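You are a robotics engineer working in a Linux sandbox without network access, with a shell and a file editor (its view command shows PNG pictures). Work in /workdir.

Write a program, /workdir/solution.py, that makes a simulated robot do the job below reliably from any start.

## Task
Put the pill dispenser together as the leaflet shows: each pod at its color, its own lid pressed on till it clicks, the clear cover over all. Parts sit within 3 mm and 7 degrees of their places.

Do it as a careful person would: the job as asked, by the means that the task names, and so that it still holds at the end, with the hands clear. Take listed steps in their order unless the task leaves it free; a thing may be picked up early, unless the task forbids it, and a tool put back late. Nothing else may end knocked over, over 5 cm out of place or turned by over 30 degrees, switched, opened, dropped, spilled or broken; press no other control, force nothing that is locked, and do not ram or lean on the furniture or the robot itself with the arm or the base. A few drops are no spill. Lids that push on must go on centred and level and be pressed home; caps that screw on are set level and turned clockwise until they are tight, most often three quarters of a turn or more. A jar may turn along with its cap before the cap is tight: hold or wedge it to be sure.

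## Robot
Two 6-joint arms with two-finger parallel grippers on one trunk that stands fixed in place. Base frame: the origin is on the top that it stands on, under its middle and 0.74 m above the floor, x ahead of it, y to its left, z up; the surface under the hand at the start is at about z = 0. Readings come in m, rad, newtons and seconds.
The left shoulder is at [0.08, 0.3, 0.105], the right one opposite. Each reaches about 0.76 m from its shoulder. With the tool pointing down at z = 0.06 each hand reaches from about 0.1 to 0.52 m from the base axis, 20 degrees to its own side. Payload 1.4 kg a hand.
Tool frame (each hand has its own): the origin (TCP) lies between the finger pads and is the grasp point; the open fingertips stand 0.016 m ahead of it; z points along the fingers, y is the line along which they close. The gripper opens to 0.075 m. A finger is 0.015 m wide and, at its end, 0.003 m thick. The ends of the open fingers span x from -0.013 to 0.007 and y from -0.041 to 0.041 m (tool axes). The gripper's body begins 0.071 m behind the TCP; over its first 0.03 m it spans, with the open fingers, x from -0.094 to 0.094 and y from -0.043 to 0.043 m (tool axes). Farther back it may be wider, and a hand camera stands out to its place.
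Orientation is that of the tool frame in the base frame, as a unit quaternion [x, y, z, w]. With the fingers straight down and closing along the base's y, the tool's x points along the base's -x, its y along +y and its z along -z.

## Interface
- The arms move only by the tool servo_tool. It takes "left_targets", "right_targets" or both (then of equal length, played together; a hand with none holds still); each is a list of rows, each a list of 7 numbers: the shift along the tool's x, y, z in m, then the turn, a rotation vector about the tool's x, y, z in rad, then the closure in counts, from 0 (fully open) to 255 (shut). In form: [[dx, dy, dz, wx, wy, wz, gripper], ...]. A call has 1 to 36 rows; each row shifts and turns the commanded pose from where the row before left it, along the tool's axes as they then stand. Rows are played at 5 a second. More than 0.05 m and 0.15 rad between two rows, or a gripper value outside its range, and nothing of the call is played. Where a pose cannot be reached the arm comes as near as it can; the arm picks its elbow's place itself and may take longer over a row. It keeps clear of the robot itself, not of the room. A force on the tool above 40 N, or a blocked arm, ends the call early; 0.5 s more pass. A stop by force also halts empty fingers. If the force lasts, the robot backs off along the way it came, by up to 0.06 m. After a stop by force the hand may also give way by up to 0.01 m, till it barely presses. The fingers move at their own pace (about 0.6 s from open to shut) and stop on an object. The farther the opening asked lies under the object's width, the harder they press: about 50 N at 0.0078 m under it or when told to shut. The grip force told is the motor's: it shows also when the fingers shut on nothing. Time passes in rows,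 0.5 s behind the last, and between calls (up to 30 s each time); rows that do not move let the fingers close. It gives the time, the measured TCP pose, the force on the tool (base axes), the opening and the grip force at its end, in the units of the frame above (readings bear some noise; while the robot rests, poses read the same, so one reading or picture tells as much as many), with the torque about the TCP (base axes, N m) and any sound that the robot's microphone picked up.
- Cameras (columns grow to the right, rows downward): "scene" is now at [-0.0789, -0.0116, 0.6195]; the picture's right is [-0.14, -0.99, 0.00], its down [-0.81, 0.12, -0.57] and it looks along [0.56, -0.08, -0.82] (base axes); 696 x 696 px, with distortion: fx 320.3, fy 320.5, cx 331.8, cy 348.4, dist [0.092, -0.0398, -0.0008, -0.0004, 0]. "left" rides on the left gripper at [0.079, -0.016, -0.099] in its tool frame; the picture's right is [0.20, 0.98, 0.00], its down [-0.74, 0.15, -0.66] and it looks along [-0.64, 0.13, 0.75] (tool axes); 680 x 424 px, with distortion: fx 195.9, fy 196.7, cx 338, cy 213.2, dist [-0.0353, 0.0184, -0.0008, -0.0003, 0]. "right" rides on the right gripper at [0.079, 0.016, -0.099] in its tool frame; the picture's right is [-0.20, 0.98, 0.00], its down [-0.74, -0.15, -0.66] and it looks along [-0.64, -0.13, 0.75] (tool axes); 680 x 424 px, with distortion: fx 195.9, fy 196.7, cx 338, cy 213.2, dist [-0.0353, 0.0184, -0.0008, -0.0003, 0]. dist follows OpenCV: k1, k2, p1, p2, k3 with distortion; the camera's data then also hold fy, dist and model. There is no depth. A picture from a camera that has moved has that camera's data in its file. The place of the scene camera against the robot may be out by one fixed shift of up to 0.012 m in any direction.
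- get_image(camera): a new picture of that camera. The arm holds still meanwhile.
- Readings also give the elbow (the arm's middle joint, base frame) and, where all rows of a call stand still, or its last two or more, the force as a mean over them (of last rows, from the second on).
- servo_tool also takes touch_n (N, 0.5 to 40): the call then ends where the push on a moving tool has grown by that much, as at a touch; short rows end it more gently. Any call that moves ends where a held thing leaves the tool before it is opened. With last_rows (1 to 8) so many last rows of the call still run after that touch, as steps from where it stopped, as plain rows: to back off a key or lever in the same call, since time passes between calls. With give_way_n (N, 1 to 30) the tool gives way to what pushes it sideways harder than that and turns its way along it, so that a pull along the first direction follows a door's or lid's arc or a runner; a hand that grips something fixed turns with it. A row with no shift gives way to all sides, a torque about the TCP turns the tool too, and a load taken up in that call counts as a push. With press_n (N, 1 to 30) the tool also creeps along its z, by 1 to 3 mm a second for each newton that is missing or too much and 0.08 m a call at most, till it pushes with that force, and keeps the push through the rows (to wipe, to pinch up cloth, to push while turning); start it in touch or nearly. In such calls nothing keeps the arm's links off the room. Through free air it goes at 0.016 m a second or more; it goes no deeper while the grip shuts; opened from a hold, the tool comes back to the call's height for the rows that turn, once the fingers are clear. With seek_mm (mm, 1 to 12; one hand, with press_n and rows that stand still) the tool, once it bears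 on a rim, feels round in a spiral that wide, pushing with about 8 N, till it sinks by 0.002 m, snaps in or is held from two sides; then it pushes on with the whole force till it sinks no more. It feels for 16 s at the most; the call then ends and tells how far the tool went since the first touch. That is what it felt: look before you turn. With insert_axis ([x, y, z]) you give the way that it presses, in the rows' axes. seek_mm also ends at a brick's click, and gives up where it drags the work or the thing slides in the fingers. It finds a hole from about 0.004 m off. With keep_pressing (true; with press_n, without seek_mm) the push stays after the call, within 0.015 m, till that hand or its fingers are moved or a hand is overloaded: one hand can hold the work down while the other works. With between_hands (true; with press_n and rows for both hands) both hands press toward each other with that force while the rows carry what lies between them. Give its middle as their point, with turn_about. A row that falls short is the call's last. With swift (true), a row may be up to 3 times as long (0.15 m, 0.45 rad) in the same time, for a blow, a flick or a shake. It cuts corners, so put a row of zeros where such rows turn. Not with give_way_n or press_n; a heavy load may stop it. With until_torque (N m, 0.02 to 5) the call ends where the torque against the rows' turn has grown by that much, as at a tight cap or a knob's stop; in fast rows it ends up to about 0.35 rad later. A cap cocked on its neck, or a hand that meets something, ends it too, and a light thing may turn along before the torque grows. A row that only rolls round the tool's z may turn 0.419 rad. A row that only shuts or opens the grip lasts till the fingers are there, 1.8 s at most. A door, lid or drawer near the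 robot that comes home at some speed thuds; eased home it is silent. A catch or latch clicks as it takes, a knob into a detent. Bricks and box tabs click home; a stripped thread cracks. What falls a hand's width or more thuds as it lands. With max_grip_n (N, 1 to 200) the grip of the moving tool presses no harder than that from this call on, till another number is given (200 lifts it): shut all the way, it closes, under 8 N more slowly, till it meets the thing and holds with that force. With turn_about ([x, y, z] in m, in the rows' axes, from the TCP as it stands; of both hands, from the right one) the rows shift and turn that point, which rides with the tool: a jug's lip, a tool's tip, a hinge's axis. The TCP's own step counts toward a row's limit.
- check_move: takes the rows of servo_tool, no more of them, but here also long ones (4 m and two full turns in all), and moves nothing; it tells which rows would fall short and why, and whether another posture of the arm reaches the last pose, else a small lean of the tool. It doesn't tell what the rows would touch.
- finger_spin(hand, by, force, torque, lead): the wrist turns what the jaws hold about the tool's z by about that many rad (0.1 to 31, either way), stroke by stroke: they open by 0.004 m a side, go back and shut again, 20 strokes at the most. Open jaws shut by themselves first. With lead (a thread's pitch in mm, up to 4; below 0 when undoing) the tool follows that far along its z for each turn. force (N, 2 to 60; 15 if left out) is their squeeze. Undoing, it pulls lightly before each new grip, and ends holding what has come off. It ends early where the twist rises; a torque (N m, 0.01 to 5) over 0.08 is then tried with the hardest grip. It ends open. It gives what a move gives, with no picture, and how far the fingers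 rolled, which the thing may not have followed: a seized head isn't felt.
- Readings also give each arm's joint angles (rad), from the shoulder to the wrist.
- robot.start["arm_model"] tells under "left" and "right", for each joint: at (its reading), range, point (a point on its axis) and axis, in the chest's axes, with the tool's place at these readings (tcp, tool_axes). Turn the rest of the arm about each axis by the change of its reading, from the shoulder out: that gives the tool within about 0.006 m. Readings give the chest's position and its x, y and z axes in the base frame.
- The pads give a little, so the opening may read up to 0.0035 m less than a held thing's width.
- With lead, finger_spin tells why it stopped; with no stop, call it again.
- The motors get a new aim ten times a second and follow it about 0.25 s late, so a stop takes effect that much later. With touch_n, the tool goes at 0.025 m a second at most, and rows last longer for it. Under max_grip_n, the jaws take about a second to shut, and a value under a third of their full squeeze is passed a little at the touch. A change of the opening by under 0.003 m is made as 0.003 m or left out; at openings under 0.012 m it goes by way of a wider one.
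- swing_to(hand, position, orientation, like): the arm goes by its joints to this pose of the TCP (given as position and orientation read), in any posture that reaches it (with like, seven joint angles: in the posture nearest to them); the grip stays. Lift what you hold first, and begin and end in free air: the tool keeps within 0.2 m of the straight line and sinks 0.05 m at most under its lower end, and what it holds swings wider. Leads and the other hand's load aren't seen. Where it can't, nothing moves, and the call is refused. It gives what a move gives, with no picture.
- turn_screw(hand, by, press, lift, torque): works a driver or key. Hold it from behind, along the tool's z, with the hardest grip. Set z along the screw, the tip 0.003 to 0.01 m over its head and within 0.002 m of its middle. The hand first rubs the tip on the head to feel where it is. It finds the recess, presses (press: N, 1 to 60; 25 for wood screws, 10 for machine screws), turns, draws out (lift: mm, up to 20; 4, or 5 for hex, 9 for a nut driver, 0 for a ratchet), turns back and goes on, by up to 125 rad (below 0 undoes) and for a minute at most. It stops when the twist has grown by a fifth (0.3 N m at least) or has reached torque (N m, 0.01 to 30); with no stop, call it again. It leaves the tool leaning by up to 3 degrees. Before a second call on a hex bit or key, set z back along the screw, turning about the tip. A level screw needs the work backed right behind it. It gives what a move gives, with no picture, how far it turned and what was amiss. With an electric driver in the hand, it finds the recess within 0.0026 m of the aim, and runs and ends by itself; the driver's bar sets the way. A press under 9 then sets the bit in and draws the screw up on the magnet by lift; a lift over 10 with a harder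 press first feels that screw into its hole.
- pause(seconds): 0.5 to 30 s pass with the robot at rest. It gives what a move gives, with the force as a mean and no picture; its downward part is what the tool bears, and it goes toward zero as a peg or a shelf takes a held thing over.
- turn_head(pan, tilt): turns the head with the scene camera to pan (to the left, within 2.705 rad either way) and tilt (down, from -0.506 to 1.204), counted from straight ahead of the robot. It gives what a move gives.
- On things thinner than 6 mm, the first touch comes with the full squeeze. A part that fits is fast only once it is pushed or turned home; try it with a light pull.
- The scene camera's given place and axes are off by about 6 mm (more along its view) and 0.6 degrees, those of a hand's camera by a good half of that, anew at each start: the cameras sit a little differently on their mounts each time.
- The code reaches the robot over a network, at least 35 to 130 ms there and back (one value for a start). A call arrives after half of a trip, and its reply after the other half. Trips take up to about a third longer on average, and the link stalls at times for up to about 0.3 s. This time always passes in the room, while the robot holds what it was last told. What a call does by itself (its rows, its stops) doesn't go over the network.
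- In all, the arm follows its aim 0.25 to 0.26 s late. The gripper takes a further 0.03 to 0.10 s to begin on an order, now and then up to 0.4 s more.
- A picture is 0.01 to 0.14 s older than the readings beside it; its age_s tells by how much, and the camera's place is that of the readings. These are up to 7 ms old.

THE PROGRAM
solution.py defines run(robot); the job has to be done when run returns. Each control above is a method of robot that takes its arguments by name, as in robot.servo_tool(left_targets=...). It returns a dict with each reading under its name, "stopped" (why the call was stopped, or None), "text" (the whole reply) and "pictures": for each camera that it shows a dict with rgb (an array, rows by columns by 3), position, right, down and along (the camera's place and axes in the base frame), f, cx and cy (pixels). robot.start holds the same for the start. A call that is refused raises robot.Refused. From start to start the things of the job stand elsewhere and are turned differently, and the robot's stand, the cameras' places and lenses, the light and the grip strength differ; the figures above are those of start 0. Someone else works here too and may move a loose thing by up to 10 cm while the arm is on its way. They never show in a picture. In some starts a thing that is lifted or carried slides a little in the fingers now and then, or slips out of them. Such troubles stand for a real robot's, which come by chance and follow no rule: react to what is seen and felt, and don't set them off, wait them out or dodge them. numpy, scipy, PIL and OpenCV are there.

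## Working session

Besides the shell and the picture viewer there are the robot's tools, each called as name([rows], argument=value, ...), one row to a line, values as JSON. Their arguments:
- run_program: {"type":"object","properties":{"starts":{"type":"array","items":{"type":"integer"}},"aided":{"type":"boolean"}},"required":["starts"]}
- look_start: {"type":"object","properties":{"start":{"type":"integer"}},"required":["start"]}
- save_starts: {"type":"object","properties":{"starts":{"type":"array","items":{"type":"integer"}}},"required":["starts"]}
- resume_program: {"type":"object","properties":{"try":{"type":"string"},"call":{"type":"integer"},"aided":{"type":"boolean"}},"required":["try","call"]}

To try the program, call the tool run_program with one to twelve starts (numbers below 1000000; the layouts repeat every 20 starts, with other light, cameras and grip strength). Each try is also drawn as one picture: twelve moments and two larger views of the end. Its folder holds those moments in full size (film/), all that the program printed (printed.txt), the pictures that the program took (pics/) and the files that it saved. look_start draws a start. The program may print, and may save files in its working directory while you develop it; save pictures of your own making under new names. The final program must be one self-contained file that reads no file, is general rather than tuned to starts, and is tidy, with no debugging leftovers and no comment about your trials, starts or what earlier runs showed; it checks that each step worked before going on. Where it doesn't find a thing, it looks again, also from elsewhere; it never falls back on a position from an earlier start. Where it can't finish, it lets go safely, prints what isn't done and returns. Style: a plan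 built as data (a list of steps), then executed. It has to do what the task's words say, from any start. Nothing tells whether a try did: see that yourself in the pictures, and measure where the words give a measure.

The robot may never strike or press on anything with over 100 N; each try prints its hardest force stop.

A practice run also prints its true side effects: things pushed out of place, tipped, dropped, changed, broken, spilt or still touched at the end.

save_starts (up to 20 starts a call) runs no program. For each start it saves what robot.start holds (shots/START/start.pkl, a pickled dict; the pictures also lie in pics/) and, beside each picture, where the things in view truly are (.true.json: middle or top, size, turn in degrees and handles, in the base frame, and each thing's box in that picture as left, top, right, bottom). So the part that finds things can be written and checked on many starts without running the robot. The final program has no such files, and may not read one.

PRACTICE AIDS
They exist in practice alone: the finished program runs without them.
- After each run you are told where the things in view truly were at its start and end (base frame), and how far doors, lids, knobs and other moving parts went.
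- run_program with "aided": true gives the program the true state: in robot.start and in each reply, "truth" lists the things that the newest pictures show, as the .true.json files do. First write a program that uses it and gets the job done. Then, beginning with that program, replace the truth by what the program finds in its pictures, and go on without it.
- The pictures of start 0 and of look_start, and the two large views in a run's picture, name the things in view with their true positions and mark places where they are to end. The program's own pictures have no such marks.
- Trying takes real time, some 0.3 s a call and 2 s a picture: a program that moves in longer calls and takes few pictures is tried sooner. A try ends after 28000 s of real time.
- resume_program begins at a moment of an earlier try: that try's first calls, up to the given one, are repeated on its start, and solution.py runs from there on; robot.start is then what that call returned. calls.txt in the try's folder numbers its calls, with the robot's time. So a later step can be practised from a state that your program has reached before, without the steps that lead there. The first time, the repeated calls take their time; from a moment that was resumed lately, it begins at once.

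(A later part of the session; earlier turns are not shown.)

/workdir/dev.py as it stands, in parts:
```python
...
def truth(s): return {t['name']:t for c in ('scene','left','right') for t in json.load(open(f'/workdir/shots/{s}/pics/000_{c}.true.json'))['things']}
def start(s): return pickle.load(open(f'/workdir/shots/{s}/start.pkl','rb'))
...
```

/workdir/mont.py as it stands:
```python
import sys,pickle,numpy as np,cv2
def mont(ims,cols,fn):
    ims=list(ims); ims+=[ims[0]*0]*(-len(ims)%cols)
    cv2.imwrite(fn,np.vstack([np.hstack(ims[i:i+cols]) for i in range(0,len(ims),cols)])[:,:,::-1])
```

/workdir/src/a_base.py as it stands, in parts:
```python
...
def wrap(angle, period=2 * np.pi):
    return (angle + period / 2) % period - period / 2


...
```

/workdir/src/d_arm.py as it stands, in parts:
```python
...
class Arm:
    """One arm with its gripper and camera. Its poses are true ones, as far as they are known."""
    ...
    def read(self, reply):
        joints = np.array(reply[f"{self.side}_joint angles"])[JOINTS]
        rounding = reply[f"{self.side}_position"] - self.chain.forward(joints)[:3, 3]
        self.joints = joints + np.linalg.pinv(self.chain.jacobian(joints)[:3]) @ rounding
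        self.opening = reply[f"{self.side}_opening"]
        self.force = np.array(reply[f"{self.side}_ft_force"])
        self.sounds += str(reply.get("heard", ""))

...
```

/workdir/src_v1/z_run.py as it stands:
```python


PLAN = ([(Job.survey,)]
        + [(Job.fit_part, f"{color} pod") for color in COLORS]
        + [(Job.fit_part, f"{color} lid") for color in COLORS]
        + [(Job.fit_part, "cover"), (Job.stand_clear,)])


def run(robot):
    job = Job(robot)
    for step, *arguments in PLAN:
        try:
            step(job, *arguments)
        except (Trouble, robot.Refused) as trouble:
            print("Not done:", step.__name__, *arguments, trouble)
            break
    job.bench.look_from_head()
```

```bash
cd /workdir && cat src/e_bench.py
```

```text
# ---------------------------------------------------------------- knowing where things are

SEAT_HEIGHT = {POD: 12 * MM, LID: 34 * MM, COVER: 12 * MM}
PARKING_BEARINGS = (0.6, -0.5)  # outward from straight ahead; each shows what the other hides


@dataclass(eq=False)
class Part:
    name: str
    shape: Shape
    color: str = None
    pose: np.ndarray = None  # where it lies loose, if that is known
    last_seen: np.ndarray = None  # where to begin looking for it otherwise
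    askew: bool = False  # it may not rest flat on the bench, so it has to be set down there first
    laid_flat: bool = False
    oriented: bool = False  # the pose tells which way round the name on a lid reads
    seated: bool = False

    def lose(self, last_seen):
        self.pose, self.last_seen = None, last_seen
        self.seated = self.oriented = self.laid_flat = False

    def resting(self, up=None):
        """Its pose if it lay flat, with `up` or else with its present top side up."""
        return self.shape.settled(self.pose, up_axis(self.pose) if up is None else up)


class Bench:
    """The arms, the holder and the parts, and the ways of finding them."""

    def __init__(self, robot):
        self.robot = robot
        self.arms = [Arm(robot, "left"), Arm(robot, "right")]
        self.arms[0].partner, self.arms[1].partner = self.arms[::-1]
        self.pods = {color: Part(f"{color} pod", POD, color) for color in COLORS}
        self.lids = {color: Part(f"{color} lid", LID, color) for color in COLORS}
        self.cover = Part("cover", COVER)
        self.parts = [*self.pods.values(), *self.lids.values(), self.cover]
        self.scene_balance, self.scene_trim = 1.0, np.eye(4)
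        self.calibration = self.order = self.scene = self.layout = self.cover_place = None

    @property
    def holder(self):
        return self.calibration.holder

    @property
    def ground(self):
        return self.holder[2, 3] if self.calibration else 0.0

    def seat(self, part):
        """The pose in which a part is to end."""
        x = (self.order.index(part.color) - 3) * POCKET_PITCH if part.color else 0.0
        return self.holder @ pose((x, POCKET_Y, SEAT_HEIGHT[part.shape]))

    def beneath(self, part):
        """The parts that have to be seated before this one."""
        return {POD: [], LID: [self.pods.get(part.color)], COVER: self.parts[:-1]}[part.shape]

    def solids(self, parts):
        """Shapes and poses of those of these parts whose places are known."""
        return [(part.shape, self.seat(part) if part.seated else part.pose) for part in parts
                if part.seated or part.pose is not None]

    def opaque(self, *without):
        return self.solids(part for part in self.parts if part.color and part not in without)

    def twin(self, part):
        return (self.lids if part.shape is POD else self.pods)[part.color]

    def lookalikes(self, part):
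        """The other things of this part's color: its twin, and the label on the holder."""
        return self.solids([self.twin(part)]) + [(TAG, self.seat(self.pods[part.color]))]

    def room(self, points, without):
        """How far each point lies from the nearest known thing."""
        things = self.solids(part for part in self.parts if part is not without)
        things += [(HOLDER, self.holder), (LEAFLET, self.layout)]
        return np.min([shape.distance(carry(inv(place), points)) for shape, place in things], 0)

    def on_bench(self, point):
        """Whether a loose part may lie there: within reach, and short of the leaflet."""
        near = min(norm((point - arm.chain.base)[:2]) for arm in self.arms) < 0.62
        return near and point[0] > -0.1 and carry(inv(self.layout), point)[1] < 0.25

    def off_holder(self, point):
        return self.on_bench(point) and HOLDER.distance(carry(inv(self.holder), point)) > 5 * MM

    def travel(self, arm, tool):
        arm.parked = None
        arm.play(arm.route(tool, self.ground + TRAVEL_HEIGHT))

    def make_way(self, worker=None, bearing=PARKING_BEARINGS[0]):
        """Park the arms, but for the one that is to work."""
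        for arm in self.arms:
            if arm is not worker and arm.parked != bearing:
                self.travel(arm, arm.polar(arm.sign * bearing, 0.19, 0.14, pitch=0.1))
                arm.parked = bearing

    def hover_over(self, point, yaw=0.0):
        """Bring the nearer hand over a point, and return its arm."""
        arm = min(self.arms, key=lambda each: norm(point - each.chain.base))
        x, y, _ = point - arm.chain.base
        self.make_way(arm)
        arm.trim = np.eye(4)
        arm.set_opening(FULL_OPENING)
        self.travel(arm, arm.polar(np.arctan2(y, x), np.clip(np.hypot(x, y), 0.19, 0.45),
                                   self.ground + TRAVEL_HEIGHT, yaw))
        return arm

    def look_from_head(self, bearing=PARKING_BEARINGS[0]):
        self.make_way(bearing=bearing)
        picture = self.robot.get_image(camera="scene")["pictures"]["scene"]
        return View(picture, self.scene_trim @ camera_pose(picture), self.scene_balance)

    def survey(self):
        """Find the holder, learn the arms' errors from it, and note where the parts lie."""
        for arm in self.arms:
            arm.find_mount()
        view, holder = self.find_holder()
        self.scene_balance = white_balance(view, holder)
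        self.calibration = Calibration(self.arms, holder)
        votes = sum(self.calibrate(arm) for arm in self.arms[::-1])
        self.order = [COLORS[k] for k in linear_sum_assignment(-votes)[1]]
        note(self.order == COLORS, np.diag(votes) * 10)
        self.scene_trim, self.layout = self.holder @ inv(holder), self.holder
        self.scene = self.look_from_head()
        self.take_stock(self.scene)
        if any(part.pose is None for part in self.parts):
            self.take_stock(self.look_from_head(PARKING_BEARINGS[1]))
        note("missing", [part.name for part in self.parts if part.pose is None])

    def find_holder(self):
        """A view from the head that shows the holder, and the holder's pose."""
        grid = twist(np.array(list(product(
            np.arange(0.12, 0.58, 0.015), np.arange(-0.46, 0.47, 0.02), [self.ground],
            [0], [0], np.arange(-160, -19, 8) * DEG))))
        for bearing in PARKING_BEARINGS:
            view = self.look_from_head(bearing)
            guess, _ = search(holder_score(view), grid, spread(10, 6, 0, 0, 0, 4))
            match = fit(view, HOLDER, guess, spread(8, 8, 5, 0.2, 0.2, 3), reach=4)
            note("holder from head", match.share, match.pose)
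            if match.share > 0.3:
                return view, level(match.pose)
        raise Trouble("the holder is nowhere to be seen")

    def sight_holder(self, arm, view, hiding=(), tolerance=0.018):
        """Set the arm's pose right by the holder in its picture. False if that does not show."""
        others = self.opaque() + list(hiding)
        match = fit(view, HOLDER, self.holder, spread(4, 4, 4, 1.5, 1.5, 1.5), None, others, 8)
        if match.share < 0.6:
            tool, sigma = arm.tool(), spread(8, 8, 8, 5, 4, 3)
            swayed = scatter(np.tile(tool, (6000, 1, 1)), spread(10, 10, 8, 3, 3, 2))
            guess, _ = search(holder_score(view), swayed @ inv(tool) @ self.holder,
                              spread(4, 4, 4, 2, 2, 1))
            match = max((fit(view, HOLDER, guess, sigma, None, others, reach)
                         for reach in (8, 12, 16)), key=lambda each: each.share)
            match = fit(view, HOLDER, match.pose, sigma, None, others, 5)
        note("holder", arm.side, match.share, match.count, inv(self.holder) @ match.pose)
        if match.share < 0.5 or match.count < 60 or apart(match.pose, self.holder) > tolerance:
            return False
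        self.calibration.update(arm, view, match)
        return True

    def calibrate(self, arm):
        """Learn the arm's errors from sights of the holder; return its labels' votes for colors."""
        self.make_way(arm)
        x, y, _ = self.holder[:3, 3] - arm.chain.base
        bearing, radius = np.arctan2(y, x), np.clip(np.hypot(x, y) - 0.03, 0.24, 0.38)
        facing = np.clip(wrap(yaw_of(self.holder) + np.pi / 2 - bearing), -0.9, 0.9)
        along = facing - np.copysign(1.4, facing)
        votes = []
        for reach, yaw, pitch in ((radius, facing, 0), (radius, along, 0), (0.2, facing, 0.1),
                                  (radius - 0.06, (facing + along) / 2, 0.25)):
            self.travel(arm, arm.polar(bearing, reach, self.ground + TRAVEL_HEIGHT, yaw, pitch))
            view = arm.look()
            if self.sight_holder(arm, view, tolerance=0.03 if votes else 0.06):
                if not votes:
                    arm.white_balance *= white_balance(view, self.holder)
                votes.append(label_votes(view, self.holder))
        note("errors", arm.errors * 1e3, self.holder)
        if len(votes) < 2:
            raise Trouble(f"the holder does not show to the {arm.side} hand's camera")
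        return sum(votes)

    def take_stock(self, view):
        """Note the places of the parts not yet found that a view from the head shows."""
        for color in COLORS:
            pair = self.pods[color], self.lids[color]
            finds = [(value, part, match.pose) for part in pair if part.pose is None
                     for value, match in find_upright(view, part.shape, color, self.ground,
                                                      self.off_holder, spread(10, 10, 2, 3, 3, 15))]
            for value, part, place in sorted(finds, key=lambda find: -find[0]):
                vacant = all(apart(place, taken) > 0.02 for _, taken in self.solids(pair))
                if value > 0.3 and part.pose is None and vacant:
                    part.pose = place
        if self.cover.pose is None:
            self.find_cover(view)

    def find_cover(self, view):
        """Note the cover's place, if a view from the head shows it standing on the bench."""
        grid = np.array(list(product(np.arange(-0.16, 0.161, 0.008), np.arange(-0.15, 0.25, 0.006),
                                     [0], [0], [0], np.arange(-60, 61, 4) * DEG)))
        score = cover_score(view, self.opaque() + [(HOLDER, self.holder)], (3, 6))
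        place, value = search(score, self.layout @ twist(grid), spread(4, 3, 0, 0, 0, 2))
        note("cover from head", value, place)
        if value > 0.55:
            self.cover.pose = self.cover_place = place
        return value > 0.55

    def hunt(self, part):
        """Look for a pod or lid whose place is not known, however and wherever it may lie."""
        visited = []
        for lead in self.leads(part):
            if any(norm(lead - point) < 0.03 for point in visited):
                continue
            visited.append(lead)
            views = []
            for yaw in (-1.0, 1.0):
                arm = self.hover_over(lead, yaw)
                views.append(self.look_by_holder(arm))
            value, place = best_of(find_tumbled(
                views, part.shape, part.color, self.ground, self.lookalikes(part),
                lambda point: self.on_bench(point) and norm((point - lead)[:2]) < 0.11))
            note("hunt", part.name, lead * 1e3, value, place, truth_of(part))
            if value > 0.25:
                part.pose, part.askew = place, True
                return
        self.twin(part).pose = None  # it may have been mistaken for its twin
        raise Trouble("it is nowhere to be seen")

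    def leads(self, part):
        """Points worth a close look: where the part last was, then wherever its color shows."""
        if part.last_seen is not None:
            yield part.last_seen[:3, 3]
        for view in self.overviews():
            lines = sight_lines(view, part.shape, part.color, self.ground, self.lookalikes(part))
            yield from [low for low, _ in lines if self.on_bench(low)][:4]

    def overviews(self):
        for bearing in PARKING_BEARINGS:
            yield self.look_from_head(bearing)
        for arm, bearing in product(self.arms, (1.1, 0.4, -0.3, -1.0)):
            self.make_way(arm)
            self.travel(arm, arm.polar(arm.sign * bearing, 0.21, self.ground + 0.17))
            yield arm.look()

    def look_by_holder(self, arm):
        """A view from the hand, set right by the holder if that is near."""
        view = arm.look()
        if HOLDER.distance(carry(inv(self.holder), arm.tool()[:3, 3])) < 0.11:
            self.sight_holder(arm, view)
        return view

    def sight_part(self, arm, part):
        """Find a loose part with the hand's camera, at or near its last known place."""
        expected = part.pose
        view = self.look_by_holder(arm) if part.askew else arm.look()
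        if part is self.cover:
            value, place = (1.0, expected) if part.askew else fit_cover(
                view, expected, spread(8, 6, 1, 0, 0, 3), self.opaque() + [(HOLDER, self.holder)])
        elif part.askew:
            value, place = track(view, part.shape, part.color, expected, self.lookalikes(part))
        else:
            value, place = self.match_upright(view, part)
        note("sight", part.name, value, place, "ASKEW" * part.askew)
        if value < (0.2 if part.askew else 0.43):
            part.lose(expected)
            raise Trouble("it is no longer where it was")
        forward = np.trace((inv(expected) @ place)[:2, :2])
        if part.shape is LID and not part.askew:
            along, against = lettering(view, place, DAYS[part.color])
            if max(along, against) > 0.65:
                forward, part.oriented = along - against, True
        part.pose = place if forward > 0 else place @ HALF_TURN

    def match_upright(self, view, part):
        """The rating and pose of the best match to a pod or lid near its last known place."""
        others = self.lookalikes(part)
        value, flat = best_of(find_upright(
            view, part.shape, part.color, part.pose[2, 3],
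            lambda point: norm(point - part.pose[:3, 3]) < 0.14 and self.off_holder(point),
            spread(10, 10, 4, 0.3, 0.3, 15), others))
        if flat is None:
            return 0.0, None
        free = fit(view, part.shape, flat.pose, spread(4, 4, 3, 8, 8, 5), part.color)
        if not part.laid_flat and free.share > flat.share + 0.08 and tilt_of(free.pose) > 6 * DEG:
            value = rating(view, part.shape, free, part.color, others)
            part.askew = bool(value > 0.43)
            return value, free.pose
        return value, level(flat.pose)

    def shows_seated(self, arm, part):
        """Whether the hand's camera shows a pod or lid on its seat."""
        view = arm.look()
        self.sight_holder(arm, view, [(part.shape, self.seat(part))])
        match = fit(view, CLOSED_POD if part.shape is LID else POD, self.seat(part),
                    spread(3, 3, 4, 5, 5, 4), part.color,
                    self.opaque(part, self.twin(part)) + [(HOLDER, self.holder)])
        off = inv(self.seat(part)) @ match.pose
        note("seated?", part.name, match.share, off, truth_of(part))
        slack = 2 if part.shape is LID else 1  # a lid's click has already told that it is home
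        return (match.share > 0.55 and off[2, 3] < slack * 2.6 * MM
                and tilt_of(off) < slack * 6 * DEG)

    def check_seated(self, part, arm=None):
        """Look whether a pod or lid is on its seat: from where `arm` is, then from above."""
        if not (arm and self.shows_seated(arm, part)
                or self.shows_seated(self.hover_over(self.seat(part)[:3, 3]), part)):
            part.lose(self.seat(part))
            raise Trouble(f"the {part.name} is not on its seat")
        part.seated = True
```

```bash
cd /workdir && cat src/f_plan.py src/z_run.py devtail.py
```

```text
# ---------------------------------------------------------------- choosing grasps and ways

PITCHES = (-0.6, -0.45, -0.3, -0.15, 0, 0.08, 0.16, 0.24, 0.32, 0.4, 0.5, 0.6, 0.7)
TURNING_PITCH = -0.72  # the hand clears the bench both at this pitch and a quarter turn on
RELAY_COST = 1.0  # of setting a part down on the way, against the costs of awkward grasps


@dataclass(eq=False)
class Grasp:
    arm: Arm
    tool: np.ndarray  # the tool's pose in the part's frame
    up: np.ndarray  # the part's axis that is to point up when it is let go
    width: float
    pitch: float
    lengthwise: bool  # whether the fingers stay clear of the neighbours at the part's seat
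    cost: float
    opening: float = FULL_OPENING


def grasp_pose(shape, ups, closing, pitch, offset):
    """The tool's pose in a part's frame, leaning by `pitch` about the line along which it closes.

    The fingertips reach to just below the part's middle, whichever of `ups` points up.
    """
    tool = pose(shape.middle)
    tool[:3, :3] = np.transpose([np.cross(ups[0], closing), closing, -ups[0]])
    tool = tool @ pose((offset, 0, 0), (0, -pitch, 0)) @ pose((1 * MM, 0, 5 * MM - FINGERTIP))
    for up in ups:
        lowest = ((carry(tool, hand_points(0)[:16]) - shape.middle) @ up).min()
        tool = pose(-(lowest + 3 * MM) * up) @ tool
    return tool


def strain(arm, tool):
    """A cost for how near its limits the arm comes at and just above a pose; infinite past them."""
    postures = [arm.solve(raised(tool, height)) for height in (0, 0.02)]
    if any(joints is None for joints in postures):
        return np.inf
    margin = abs(np.array(postures)[..., None] - arm.chain.limits).min((0, 2))
    stretch = max(0.0, 0.8 - postures[1][2])
    return 0.5 * np.clip(1 - margin / (0.1, 0.1, 0.1, 0.06, 0.1, 0.2), 0, 1).sum() + stretch


class Planner:
    """Chooses which arm takes a part how, and whether it is set down on the way to its seat."""

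    def __init__(self, bench):
        self.bench = bench

    def all_grasps(self, shape, up):
        """The ways to take a part that lies with `up` on top; some turn it toward upright."""
        # The cover is taken toward one end, so that the hand's camera sees that end.
        offsets = (0.055, 0.07, 0.085) if shape is COVER else (0,)
        for arm, closing, pitch, offset in product(self.bench.arms, AXES[AXES @ up == 0],
                                                   (*PITCHES, TURNING_PITCH), offsets):
            width = np.ptp(shape.bounds @ closing)
            turned = np.cross(closing, up) if pitch == TURNING_PITCH else up
            if width < FULL_OPENING and (pitch in PITCHES or turned[2] > up[2]):
                yield Grasp(arm, grasp_pose(shape, (up, turned), closing, pitch, offset), turned,
                            width, pitch, closing[1] != 0, abs(pitch) + 12 * (offset - offsets[0]))

    def grasps(self, part, place):
        """The ways to take the part where it rests at `place`, the best first."""
        found = []
        for grasp in self.all_grasps(part.shape, up_axis(place)):
            tool = place @ grasp.tool
            grasp.cost += strain(grasp.arm, tool)
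            if grasp.cost < np.inf:
                options = []
                for spare, extra in ((0.019, 0), (0.013, 0.05), (0.009, 0.2)):
                    opening = grasp.width + spare
                    room = self.bench.room(carry(tool, hand_points(opening)), part)
                    crowding = 2.5 * max(0, 1 - room.min() / 0.007) ** 2 + 0.1 * (room == 0).sum()
                    options.append((extra + crowding, opening))
                extra, grasp.opening = min(options)
                grasp.cost += extra
                found.append(grasp)
        return sorted(found, key=lambda each: each.cost)

    def seats(self, part):
        """The poses in which the part may end: a lid's name is to read as the labels do."""
        seat = self.bench.seat(part)
        return [seat] if part.oriented else [seat, seat @ HALF_TURN]

    def may_go_to(self, part, seat):
        fits = part.shape is COVER or not part.askew
        return fits and any(each[:3, 0] @ seat[:3, 0] > 0 for each in self.seats(part))

    @staticmethod
    def seating_cost(grasp, seat):
        if not grasp.lengthwise:
            return np.inf
        lean = abs(grasp.pitch)
        return strain(grasp.arm, seat @ grasp.tool) + lean + 8 * max(0, lean - 0.32)

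    def free_spots(self, part):
        """Places where a part can be set down, as (cost, point): plain, and clear of all else."""
        bench, scene = self.bench, self.bench.scene
        points = carry(bench.layout, list(product(np.arange(-0.36, 0.37, 0.03),
                                                  np.arange(-0.255, 0.12, 0.03), [0])))
        soft = cv2.GaussianBlur(np.log(scene.gray + 10), (0, 0), 1)
        rough = cv2.morphologyEx(soft, cv2.MORPH_GRADIENT, np.ones((3, 3))) + 1 - scene.clear
        disc = [(x, y, 0) for x, y in product(np.arange(-0.028, 0.03, 0.004), repeat=2)
                if np.hypot(x, y) < 0.029]
        roughness = sample(rough, scene.project(points[:, None] + disc)).max(1)
        room = bench.room(points, part)
        costs = 4 * np.maximum(roughness - 0.08, 0) + 15 * np.maximum(0.06 - room, 0)
        return [(cost, point) for cost, point, free in zip(costs, points, room)
                if free > 0.035 and point[0] > 0.1]

    def stopover(self, part, start, grasps):
        """The best pose to set down a part from `start`, for these grasps; None without room."""
        if part.shape is COVER:
            return self.bench.cover_place @ (np.eye(4) if (inv(self.bench.cover_place) @ start)[0, 0] > 0 else HALF_TURN)
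        foot = np.r_[carry(start, part.shape.middle)[:2], part.shape.heights(start).min()]
        goal = self.bench.seat(part)[:3, 3]
        spots = [(cost + norm(point - foot) + norm(point - goal), point)
                 for cost, point in self.free_spots(part)
                 if all(0.16 < norm(point - grasp.arm.chain.base) < 0.42 for grasp in grasps)]
        best, lowest = None, np.inf
        for (base, point), turn in product(sorted(spots, key=lambda spot: spot[0])[:20],
                                           np.arange(-180, 180, 30) * DEG):
            place = upright(point, turn) @ pose(-foot) @ start
            cost = base + 0.02 * abs(turn) + sum(strain(g.arm, place @ g.tool) for g in grasps)
            if cost < lowest:
                points = np.concatenate([carry(place @ g.tool, hand_points(0.06)) for g in grasps])
                cost += 2.5 * max(0, 1 - self.bench.room(points, part).min() / 0.012)
            if cost < lowest:
                best, lowest = place, cost
        return best

    def onward_grasp(self, part, grasp):
        """The grasp for the move that follows, once `grasp` has set the part down."""
        following = list(self.all_grasps(part.shape, grasp.up))
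        if grasp.up[2] < 1:
            return next(g for g in following if g.arm is grasp.arm and g.pitch == TURNING_PITCH)
        return min(following, key=lambda g: min(self.seating_cost(g, s) for s in self.seats(part)))

    def moves(self, part, whim):
        """Yield (grasp, goal, whether that is the seat), the best first; `whim` shuffles them."""
        start, options = part.resting(), []
        for grasp in self.grasps(part, start):
            cost = grasp.cost + whim * RANDOM.random()
            for seat in self.seats(part):
                if self.may_go_to(part, seat):
                    turn = abs(yaw_of(inv(start) @ seat)) * (1 if part.shape is COVER else 0.03)
                    options.append((cost + self.seating_cost(grasp, seat) + turn, grasp, seat))
            if part.shape is not COVER:
                options.append((cost + RELAY_COST * (3 - 2 * grasp.up[2]), grasp, None))
        for cost, grasp, seat in sorted(options, key=lambda option: option[0]):
            if seat is None:
                grasps = grasp, self.onward_grasp(part, grasp)
                place = self.stopover(part, part.resting(grasp.up), grasps)
                if place is not None:
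                    yield grasp, place, False
            elif cost < np.inf:
                yield grasp, seat, True


# ---------------------------------------------------------------- the plan

PLAN = ([("find the holder and the parts", Job.survey)]
        + [(f"put the {color} pod at its color", Job.fit_part, f"{color} pod") for color in COLORS]
        + [(f"press the {color} lid on", Job.fit_part, f"{color} lid") for color in COLORS]
        + [("put the cover over all", Job.fit_part, "cover"),
           ("take the hands clear", Job.stand_clear)])
PASSES = 3  # each further pass takes up the steps that are not done yet


def run(robot):
    job = Job(robot)
    for _ in range(PASSES):
        undone = []
        for wording, step, *arguments in PLAN:
            try:
                step(job, *arguments)
            except Trouble as trouble:
                undone.append(f"Not done: {wording} ({trouble})")
        if not undone:
            break
    print("\n".join(undone) or "The pill dispenser is assembled.")


# ---- development logging
import pickle as _pk, time as _time, traceback as _tb
_LOG=[]; _FITS=[]; _N=[0]; _LIMIT=globals().get('_LIMIT',1500)
def note(*a):
    def f(x):
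        if isinstance(x,np.ndarray) and x.shape==(4,4): return '<'+' '.join('%.1f'%v for v in untwist(x)/spread(1,1,1,1,1,1))+'>'
        if isinstance(x,np.ndarray): return '['+' '.join('%.1f'%v for v in x.ravel())+']'
        if isinstance(x,(float,np.floating)): return '%.3g'%x
        return str(x)
    print('#%d'%_N[0],*map(f,a),file=_OUT); _OUT.flush()
def truth_of(part):
    name={POD:'%s pill pod',LID:'%s pod lid',COVER:'dispenser cover%.0s'}[part.shape]%part.color
    for t in _LOG[-1][2].get('truth',[]):
        if t['name']==name: return 'T%s %s %s'%([round(x*1e3) for x in t['centre']],t['yaw'],t['tilt'])
    return ''
class _Spy:
    def __init__(s,r): s.r=r; s.start=r.start; s.Refused=r.Refused
    def __getattr__(s,n):
        def call(**k):
            _N[0]+=1
            if _N[0]>_LIMIT: raise SystemError('call limit')
            o=getattr(s.r,n)(**k); _LOG.append((n,k,o))
            if o.get('stopped') or 'heard' in o or (n=='servo_tool' and 'out of reach' in o['text']): note('REPLY',n,o['stopped'],o.get('heard'),[l for l in o['text'].split('\n') if 'reach' in l])
            return o
        return call
_fit=fit
def fit(view,shape,expected,sigma,color=None,others=(),reach=6,start=None):
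    m=_fit(view,shape,expected,sigma,color,others,reach,start); nm={POD:'POD',LID:'LID',HOLDER:'HOLDER',COVER:'COVER'}
    if shape in nm: _FITS.append(dict(n=view.n,cam=view.camera.copy(),wb=view.wb,clear=np.packbits(view.clear>0),shape=nm[shape],expected=expected,sigma=sigma,color=color,others=[(nm[a],b) for a,b in others if a in nm],reach=reach,start=start,pose=m.pose,share=m.share))
    return m
_vi=View.__init__
def _vinit(s,p,c,wb=1.0): _vi(s,p,c,wb); s.n=_N[0]; s.wb=wb
View.__init__=_vinit
_run=run
def run(robot):
    global _OUT
    _OUT=open('notes.txt','w'); t=_time.time()
    try: _run(_Spy(robot))
    except Exception: print(_tb.format_exc()[-700:]); note(_tb.format_exc())
    finally:
        note('real',_time.time()-t,'cpu',_time.process_time(),'pics',sum(n=='get_image' for n,_,_ in _LOG))
        _pk.dump((robot.start,_LOG,_FITS),open('log.pkl','wb'))
```

```bash
cd /workdir && cat src/g_job.py
```

```text
# ---------------------------------------------------------------- the job

CLEAR_HEIGHT = {POD: 35 * MM, LID: 19 * MM, COVER: 46 * MM}  # over its seat, of its neighbours
AIM_HEIGHT = 12.5 * MM  # over its seat, just clear of the rim that it has to go in or over
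RIM_GAP = {POD: 4.4 * MM, LID: 5.7 * MM, COVER: 5.5 * MM}  # a part that bears higher is on the rim
FULL_PUSH = {POD: 9, LID: 32, COVER: 9}  # N
GIVE = 0.12 * MM  # how far an arm bends per newton, unseen by its readings


def between_jaws(held, middle):
    """A part's pose in the tool frame once the jaws have centred it and turned it square."""
    axis = held[:3, :3] @ AXES[(AXES @ held[1, :3]).argmax()]
    squared = aligning(axis, AXES[1]) @ held
    return pose(carry(held, middle) * (1, 0, 1) - carry(squared, middle)) @ squared


@dataclass
class Hold:
    """A part in the fingers."""
    arm: Arm
    part: Part
    grasp: Grasp
    held: np.ndarray  # the part's pose in the tool frame
    view: View = None  # the hand camera's picture from just after the fingers closed

    def pose(self):
        return self.arm.tool() @ self.held

    def tool_for(self, place, height=0.0):
        return raised(place, height) @ inv(self.held)

    def firm(self):
        if self.part.askew:
            return self.arm.opening > 6 * MM
        return abs(self.arm.opening + 1 * MM - self.grasp.width) < 3 * MM


class Job:
    """The steps of the plan. Each of them checks its outcome and raises Trouble if it is amiss."""

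    def __init__(self, robot):
        self.bench = Bench(robot)
        self.planner = Planner(self.bench)
        self.hold = None

    def survey(self):
        if self.bench.scene is None:
            self.bench.survey()

    def fit_part(self, name):
        """Bring a part to its seat, trying again in other ways if something goes wrong."""
        bench = self.bench
        part = next(part for part in bench.parts if part.name == name)
        moves = failures = 0
        while not part.seated:
            if bench.scene is None or not all(other.seated for other in bench.beneath(part)):
                raise Trouble("a step that it builds on is not done")
            if failures > 5 or moves > 20:
                raise Trouble("it could not be seated")
            try:
                moves += 1
                self.free_hands()
                if failures and part.laid_flat and part.shape is LID:
                    bench.check_seated(bench.twin(part))
                self.move_part(part, whim=0.3 * failures)
            except Trouble as trouble:
                note("TROUBLE", name, trouble)
                print(f"{name}: {trouble}")
                failures += 1

    def move_part(self, part, whim):
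        """Take a part to its seat, or to a better place from which to go on."""
        bench = self.bench
        if part.pose is None and part is bench.cover:
            part.askew = False
            if not any(bench.find_cover(bench.look_from_head(b)) for b in PARKING_BEARINGS):
                return self.feel_cover()
        elif part.pose is None:
            bench.hunt(part)
        grasp, goal, direct = self.choose(part, whim)
        if not self.approach(part, grasp) or direct and not self.planner.may_go_to(part, goal):
            return None
        self.pick(part, grasp, direct)
        if not direct:
            return self.set_down(goal)
        self.insert(np.eye(4) if goal[:3, 0] @ bench.holder[:3, 0] > 0 else HALF_TURN)
        return self.feel_cover() if part is bench.cover else bench.check_seated(part, grasp.arm)

    def choose(self, part, whim):
        """The best grasp that the robot's own body allows, its goal and whether that is the seat."""
        bench = self.bench
        for grasp, goal, direct in self.planner.moves(part, whim):
            bench.make_way(grasp.arm)
            tools = part.resting() @ grasp.tool, goal @ grasp.tool
            if all(grasp.arm.can_go_to(tool, bench.ground + TRAVEL_HEIGHT) for tool in tools):
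                note('plan', part.name, grasp.arm.side, grasp.pitch, grasp.width, grasp.opening, grasp.cost, 'direct' if direct else goal)
                return grasp, goal, direct
        part.lose(part.pose)
        raise Trouble("it lies out of reach")

    def approach(self, part, grasp):
        """Bring the open hand just over the part. False if the part lies otherwise than planned."""
        arm, planned = grasp.arm, part.resting()

        def above(margin):
            top = np.ptp(part.shape.heights(part.pose)) / 2 + 3 * MM
            return raised(part.resting() @ grasp.tool, top + margin)

        arm.trim = np.eye(4)
        arm.set_opening(grasp.opening)
        self.bench.travel(arm, above(0.03))
        for look in range(5):
            last = part.pose
            self.bench.sight_part(arm, part)
            change = untwist(inv(planned) @ part.resting())
            if norm(change[:3]) > 0.015 or norm(change[3:]) > 0.25:
                return False
            if look and apart(part.pose, last) < 4 * MM:
                break
            arm.move(above(0.009), speed=0.008)
        return True

    def pick(self, part, grasp, exactly):
        """Close the fingers on the part and lift it; note `exactly` how it sits in them if asked."""
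        arm, target = grasp.arm, part.resting() @ grasp.tool
        arm.move(pose(0.6 * arm.lag()) @ target, speed=0.008)
        note("at grasp", inv(target) @ arm.tool(), arm.force)
        if arm.tool()[2, 3] - target[2, 3] > 4 * MM and arm.force[2] > 7:
            part.lose(part.pose)
            raise Trouble("a finger came down on something")
        arm.grip(0)
        held = between_jaws(inv(arm.tool()) @ part.resting(), part.shape.middle)
        self.hold = hold = Hold(arm, part, grasp, held)
        note("gripped", arm.opening * 1e3, grasp.tool @ hold.held)
        part.pose = None
        if not hold.firm():
            raise Trouble("the fingers did not close on it squarely")
        if exactly and part.shape is not COVER:
            hold.view = arm.look()
            match = fit(hold.view, part.shape, hold.pose(), spread(2, 1, 0.3, 0.2, 0.3, 0.5),
                        part.color)
            note("held", match.share, inv(hold.pose()) @ match.pose, truth_of(part))
            if match.share < 0.35:
                raise Trouble("it does not show in the fingers as it should")
            hold.held = inv(arm.tool()) @ match.pose
        arm.move(raised(arm.tool(), 0.02), speed=0.008, rest=0)

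    def take_aim(self):
        """Check the held part and sight the holder; return the way from the part to its seat."""
        hold, bench = self.hold, self.bench
        shape, view, hiding = hold.part.shape, hold.arm.look(), []
        if not hold.firm():
            raise Trouble("it has slipped from the fingers")
        if shape is not COVER:
            taken = hold.view.camera @ inv(hold.arm.mount) @ hold.held
            shift, likeness = drift(hold.view, view, shape, taken)
            if abs(shift[1]) > 0.7 or likeness < 0.6: note("DRIFT", shift, likeness)
            if abs(shift[1]) > 1.5 or likeness < 0.3:
                raise Trouble("it has shifted in the fingers")
            hiding = [(shape, hold.pose())]
        if not bench.sight_holder(hold.arm, view, hiding):
            bench.calibration.holder_moved(bench.find_holder()[1])
            raise Trouble("the holder did not show where it was")
        note("miss", inv(bench.seat(hold.part)) @ hold.pose() @ (np.eye(4) if (inv(bench.holder) @ hold.pose())[0, 0] > 0 else HALF_TURN), truth_of(hold.part))
        return (bench.seat(hold.part) - hold.pose())[:3, 3]

    def insert(self, turn):
        """Put the held part on its seat, turned by `turn`, press it home and let go."""
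        hold, bench = self.hold, self.bench
        arm, part = hold.arm, hold.part
        bench.travel(arm, hold.tool_for(bench.seat(part) @ turn, CLEAR_HEIGHT[part.shape]))
        self.take_aim()
        hover = arm.solve_leaning(pose(0.6 * arm.lag())
                                  @ hold.tool_for(bench.seat(part) @ turn, AIM_HEIGHT))
        looks = landings = 0
        while looks < 8 and landings < 7:
            # Coming in the same way each time leaves the joints' play and friction the same.
            run_up = (9 * MM * UP - 4 * MM * arm.sideways(), 6 * MM * UP)
            arm.play([*(arm.shifted(hover, way) for way in run_up), hover], speed=0.004)
            miss = self.take_aim() + AIM_HEIGHT * UP
            miss[:2] += RANDOM.normal(size=2) * 0.3 * MM * np.clip(landings - 1, 0, 4)
            looks += 1
            if norm(miss[:2]) < (0.6 + 0.3 * looks) * MM:
                radial = miss - arm.sideways() * (arm.sideways() @ miss)
                if self.press(arm.shifted(hover, 0.5 * radial)):
                    return self.let_go()
                miss[:2] = self.take_aim()[:2]
                arm.play([hover], speed=0.005, rest=0)
                looks, landings = 0, landings + 1
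            hover = arm.shifted(hover, miss * (0.75, 0.75, 0.5) * min(1, 2.5 / (looks + 0.5)))
        raise Trouble("it does not go onto its seat")

    def press(self, hover):
        """Lower the held part and press it home. False if it lands on the rim instead."""
        hold = self.hold
        arm, shape, seat = hold.arm, hold.part.shape, self.bench.seat(hold.part)
        arm.sounds, depth = "", 2 * MM
        while depth < 36 * MM:
            arm.play([arm.shifted(hover, -(AIM_HEIGHT + depth) * UP)], speed=0.004)
            push = arm.force[2]
            gap = hold.pose()[2, 3] + GIVE * push - seat[2, 3]
            note("press", depth * 1e3, (inv(seat) @ hold.pose())[:3, 3] * 1e3, arm.force, arm.sounds)
            if shape is LID and ("snap" in arm.sounds or "click" in arm.sounds):
                return True
            if gap < -6 * MM or push > 7 and gap > RIM_GAP[shape]:
                return False
            if push > FULL_PUSH[shape]:
                return shape is not LID
            depth += 6 * MM if push < 18 else 3 * MM
        return False

    def feel_cover(self):
        """Touch the cover's top near two opposite corners, to feel whether it is right down."""
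        bench, cover, gaps = self.bench, self.bench.cover, []
        for corner in ((-0.09, 0.014, 0.04), (0.09, -0.014, 0.04)):
            arm = bench.hover_over(carry(bench.seat(cover), corner))
            bench.look_by_holder(arm)
            top, tip = carry(bench.seat(cover), corner), carry(arm.tool(), (0, 0, FINGERTIP))
            arm.grip(0.012)
            on_top = pose(top - tip) @ arm.tool()
            for height in np.arange(24, -17, -5) * MM:
                arm.move(raised(on_top, height), speed=0.005)
                if arm.force[2] > 8:
                    break
            gaps.append(carry(arm.tool(), (0, 0, FINGERTIP))[2] + GIVE * arm.force[2] - top[2])
        note("seated? cover 1", pose(np.r_[gaps, 0]), truth_of(cover))
        cover.seated = max(np.abs(gaps)) < 4 * MM
        if not cover.seated:
            if min(gaps) > -4 * MM:
                cover.pose, cover.askew = raised(bench.seat(cover), np.mean(gaps)), True
            raise Trouble("it is not right down on the holder")

    def let_go(self):
        """Ease off, open the fingers a little and draw them straight up."""
        hold, arm, here = self.hold, self.hold.arm, self.hold.arm.tool()
        arm.play([arm.joints])
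        hold.part.lose(hold.pose())
        arm.grip(max(hold.grasp.width, arm.opening) + 0.014)
        self.hold = None
        arm.move(raised(here, 0.015), raised(here, 0.04), speed=0.01)

    def set_down(self, place):
        """Set the held part down on a free spot."""
        hold, arm, part = self.hold, self.hold.arm, self.hold.part
        self.bench.travel(arm, hold.tool_for(place, 0.02))
        for height in np.arange(12 if part.askew else 4, -21, -4) * MM:
            arm.move(hold.tool_for(place, height), speed=0.004)
            if arm.force[2] > 6:
                break
        note("set down", height * 1e3, arm.force[2])
        oriented = part.oriented
        self.let_go()
        part.pose, part.oriented, part.laid_flat = place, oriented, True
        part.askew = bool(up_axis(place)[2] < 1)

    def free_hands(self):
        """Put down whatever is still held, so that the work can begin afresh."""
        hold = self.hold
        if hold is None:
            return
        with suppress(Trouble):
            hold.arm.grip(0)
            start = hold.part.shape.settled(hold.pose(), hold.grasp.up)
            place = self.planner.stopover(hold.part, start, [hold.grasp])
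            if hold.arm.opening > 6 * MM and place is not None:
                self.set_down(place)
        if self.hold:
            self.let_go()

    def stand_clear(self):
        self.free_hands()
        self.bench.make_way()
```

```bash
cd /workdir && cat dev.py && cat nv.sh sub.py st.py && ls runs | tail -30 && du -sh runs && df -h . | tail -1
```

```text
import glob,pickle,json,sys,time
for _f in sorted(glob.glob('/workdir/src/[a-y]_*.py')): exec(compile(open(_f).read(),_f,'exec'))
from mont import mont
np.set_printoptions(suppress=True,linewidth=200,precision=2)
def tpose(t): return upright([*t['centre'][:2],t['centre'][2]-t['size'][2]/2],np.radians(t['yaw']))
def truth(s): return {t['name']:t for c in ('scene','left','right') for t in json.load(open(f'/workdir/shots/{s}/pics/000_{c}.true.json'))['things']}
def start(s): return pickle.load(open(f'/workdir/shots/{s}/start.pkl','rb'))
def mmdeg(T): return (untwist(T)/spread(1,1,1,1,1,1)).round(1)
def draw(v,shape,T,im=None,z=2,col=(255,0,0),others=()):
    if im is None: im=cv2.resize(np.clip(v.rgb,0,255).astype('uint8'),None,fx=z,fy=z,interpolation=cv2.INTER_CUBIC)
    for p in visible_edges(v,shape,T,others)[1]: cv2.circle(im,tuple(((p+.5)*z*16-8).astype(int)),14,col,-1,cv2.LINE_AA,4)
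    return im

def note(*a): pass
class Log:
    def __init__(s,name):
        s.start,s.log,s.fits=pickle.load(open(glob.glob(f'/workdir/runs/{name}/log.pkl')[0],'rb'))
    def pic(s,n): return list(s.log[n-1][2]['pictures'].values())[0]
    def at(s,n,shape=None): return [f for f in s.fits if f['n']==n and shape in (None,f['shape'])]
    def view(s,f):
        v=View(s.pic(f['n']),f['cam'],f['wb']); v.clear=np.unpackbits(f['clear'])[:v.clear.size].reshape(v.clear.shape).astype('float32'); return v
def crop(v,shape,T,half=60,z=3,dots=True,others=()):
    im=draw(v,shape,T,z=z,col=(0,255,0),others=others) if dots else cv2.resize(np.clip(v.rgb,0,255).astype('uint8'),None,fx=z,fy=z,interpolation=cv2.INTER_CUBIC)
    c=v.project(carry(T,shape.middle[None]))[0]*z
    return cv2.getRectSubPix(im,(2*half*z,2*half*z),tuple(map(float,c.round()+.5)))
def aims(L):
    """per servo call: n, side, aim before, aim after, joints before, joints after, force, rows"""
    class R: start=L.start
    A={s:Arm(R,s) for s in('left','right')}; T={s:A[s].chain.forward(A[s].aim) for s in A}; out=[]
    for n,(name,k,o) in enumerate(L.log,1):
        if name not in('servo_tool','swing_to'): continue
        s=k.get('hand') or ('left' if 'left_targets' in k else 'right'); a=A[s]; a0=a.chain.inverse(T[s]); q0=a.joints.copy(); a.read(o)
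        if name=='swing_to': T[s]=pose(k['position'],Rotation.from_quat(k['orientation']).as_rotvec())
        else:
            for r in k[s+'_targets']: T[s]=T[s]@twist(np.array(r[:6],float))
        if o['stopped']: T[s]=a.chain.forward(a.joints)
        out.append(dict(n=n,s=s,a0=a0,a1=a.chain.inverse(T[s]),q0=q0,q1=a.joints.copy(),F=a.force,k=k,arm=a,t=o['t'],o=o))
    return out
def odd_views(pat):
    out=[]
    for run in sorted(glob.glob('/workdir/runs/'+pat)):
        L=Log(run.split('/')[-1]); H,V=pickle.load(open(run+'/views.pkl','rb'))
        for name,h,f,tr in V: out.append((run[-2:],H,name,h,L.view(f),{t['name'].replace('pill ','').replace('pod lid','lid'):t for t in tr}))
    return out
#!/bin/bash
# nv.sh run from to [extra-exclude]
awk -v a=$2 -v b=$3 '{n=substr($1,2)+0; if(n>=a&&n<=b)print}' /workdir/runs/$1/notes.txt | grep -v -E " (holder (left|right)|miss|CHECK|press${4:+|$4}) " | sed -E 's/(\.[0-9])( |>|\])/\2/g' | cut -c1-${W:-140}
def sub(f,a,b):
    f={'a':'src/a_base.py','b':'src/b_shapes.py','c':'src/c_vision.py','d':'src/d_arm.py','e':'src/e_bench.py','f':'src/f_plan.py','g':'src/g_job.py','z':'src/z_run.py'}.get(f,f)
    s=open(f).read(); assert s.count(a)==1,(f,a,s.count(a)); open(f,'w').write(s.replace(a,b))
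import re,glob,sys,numpy as np,collections
np.set_printoptions(suppress=True,linewidth=200,precision=2)
def nums(s): return np.array([float(x) for x in s.split()])
def parse(pat):
    out=[]
    for f in sorted(glob.glob(f'/workdir/runs/{pat}/notes.txt')):
        cur=None
        for l in open(f):
            w=l.split()
            if len(w)<2: continue
            if w[1]=='plan':
                m=re.match(r'#(\d+) plan (.*) (left|right) (\S+) ',l)
                cur=dict(run=f.split('/')[-2],n=int(m[1]),name=m[2],side=m[3],pitch=float(m[4]),looks=0,land=0,press=[],tr=[],seat=None); out.append(cur)
            elif cur is None: continue
            elif w[1]=='miss': cur['looks']+=1
            elif w[1]=='press':
                if float(w[2])<3: cur['land']+=1
                cur['press'].append(l)
            elif w[1]=='TROUBLE': cur['tr'].append(l.strip())
            elif w[1]=='seated?': cur['seat']=l.strip()
    return out
if __name__=='__main__':
    D=[d for d in parse(sys.argv[1]) if d['looks']]
    for kind in ('pod','lid','cover'):
        for side in ('left','right'):
            x=[d for d in D if d['name'].endswith(kind) and d['side']==side]
            if x: print(kind,side,len(x),'looks %.1f'%np.mean([d['looks'] for d in x]),'landings',sorted(collections.Counter(d['land'] for d in x).items()))
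    for d in parse(sys.argv[1]):
        for t in d['tr']: print(d['run'],t[:130])
003_start0
004_start0
005_start0
006_start11
007_start0
007_start6
008_start1
008_start12
008_start19
008_start2
008_start5
008_start6
008_start7
008_start9
009_start0
009_start13
009_start14
010_start0
010_start1
010_start2
010_start3
010_start5
010_start7
011_start20
011_start22
011_start25
012_start2
013_start10
013_start4
013_start7
4.0G	runs
/dev/vda        252G  5.4G   76G   7% /
```

```bash
cd /workdir && cat > n1.py <<'E'
exec(open('dev.py').read())
for s in range(20):
    T=truth(s); st=start(s)
    class R: start=st
    A=[Arm(R,x) for x in('left','right')]
    h=[t for n,t in T.items() if 'holder' in n or 'base' in n][0]
    out=[]
    for n,t in T.items():
        if 'pod' in n:
            c=np.array(t['centre']); r=[norm((c-a.chain.base)[:2]) for a in A]
            if min(r)<0.17 or min(r)>0.42:
                a=A[int(np.argmin(r))]; b=np.degrees(np.arctan2(*(c-a.chain.base)[1::-1]))
                out.append('%s(%.2f,%.2f r%.3f/%.2f rel%d)'%(n.replace('pill ','').replace('pod lid','lid'),c[0],c[1],min(r),max(r),wrap(t['yaw']-b,180)))
    print(s,np.round(h['centre'][:2],2),round(h['yaw']),len([n for n in T if 'pod' in n]),*out)
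print(A[0].chain.base,A[0].chain.limits, list(T))
E
python3 n1.py
```

```text
0 [ 0.34 -0.04] -86 15 blue pod(0.21,0.23 r0.166/0.55 rel-36)Traceback (most recent call last):
  File "/workdir/n1.py", line 6, in <module>
    h=[t for n,t in T.items() if 'holder' in n or 'base' in n][0]
      ~~~~~~~~~~~~~~~~~~~~~~~~~~~~~~~~~~~~~~~~~~~~~~~~~~~~~~~~^^^
IndexError: list index out of range
```

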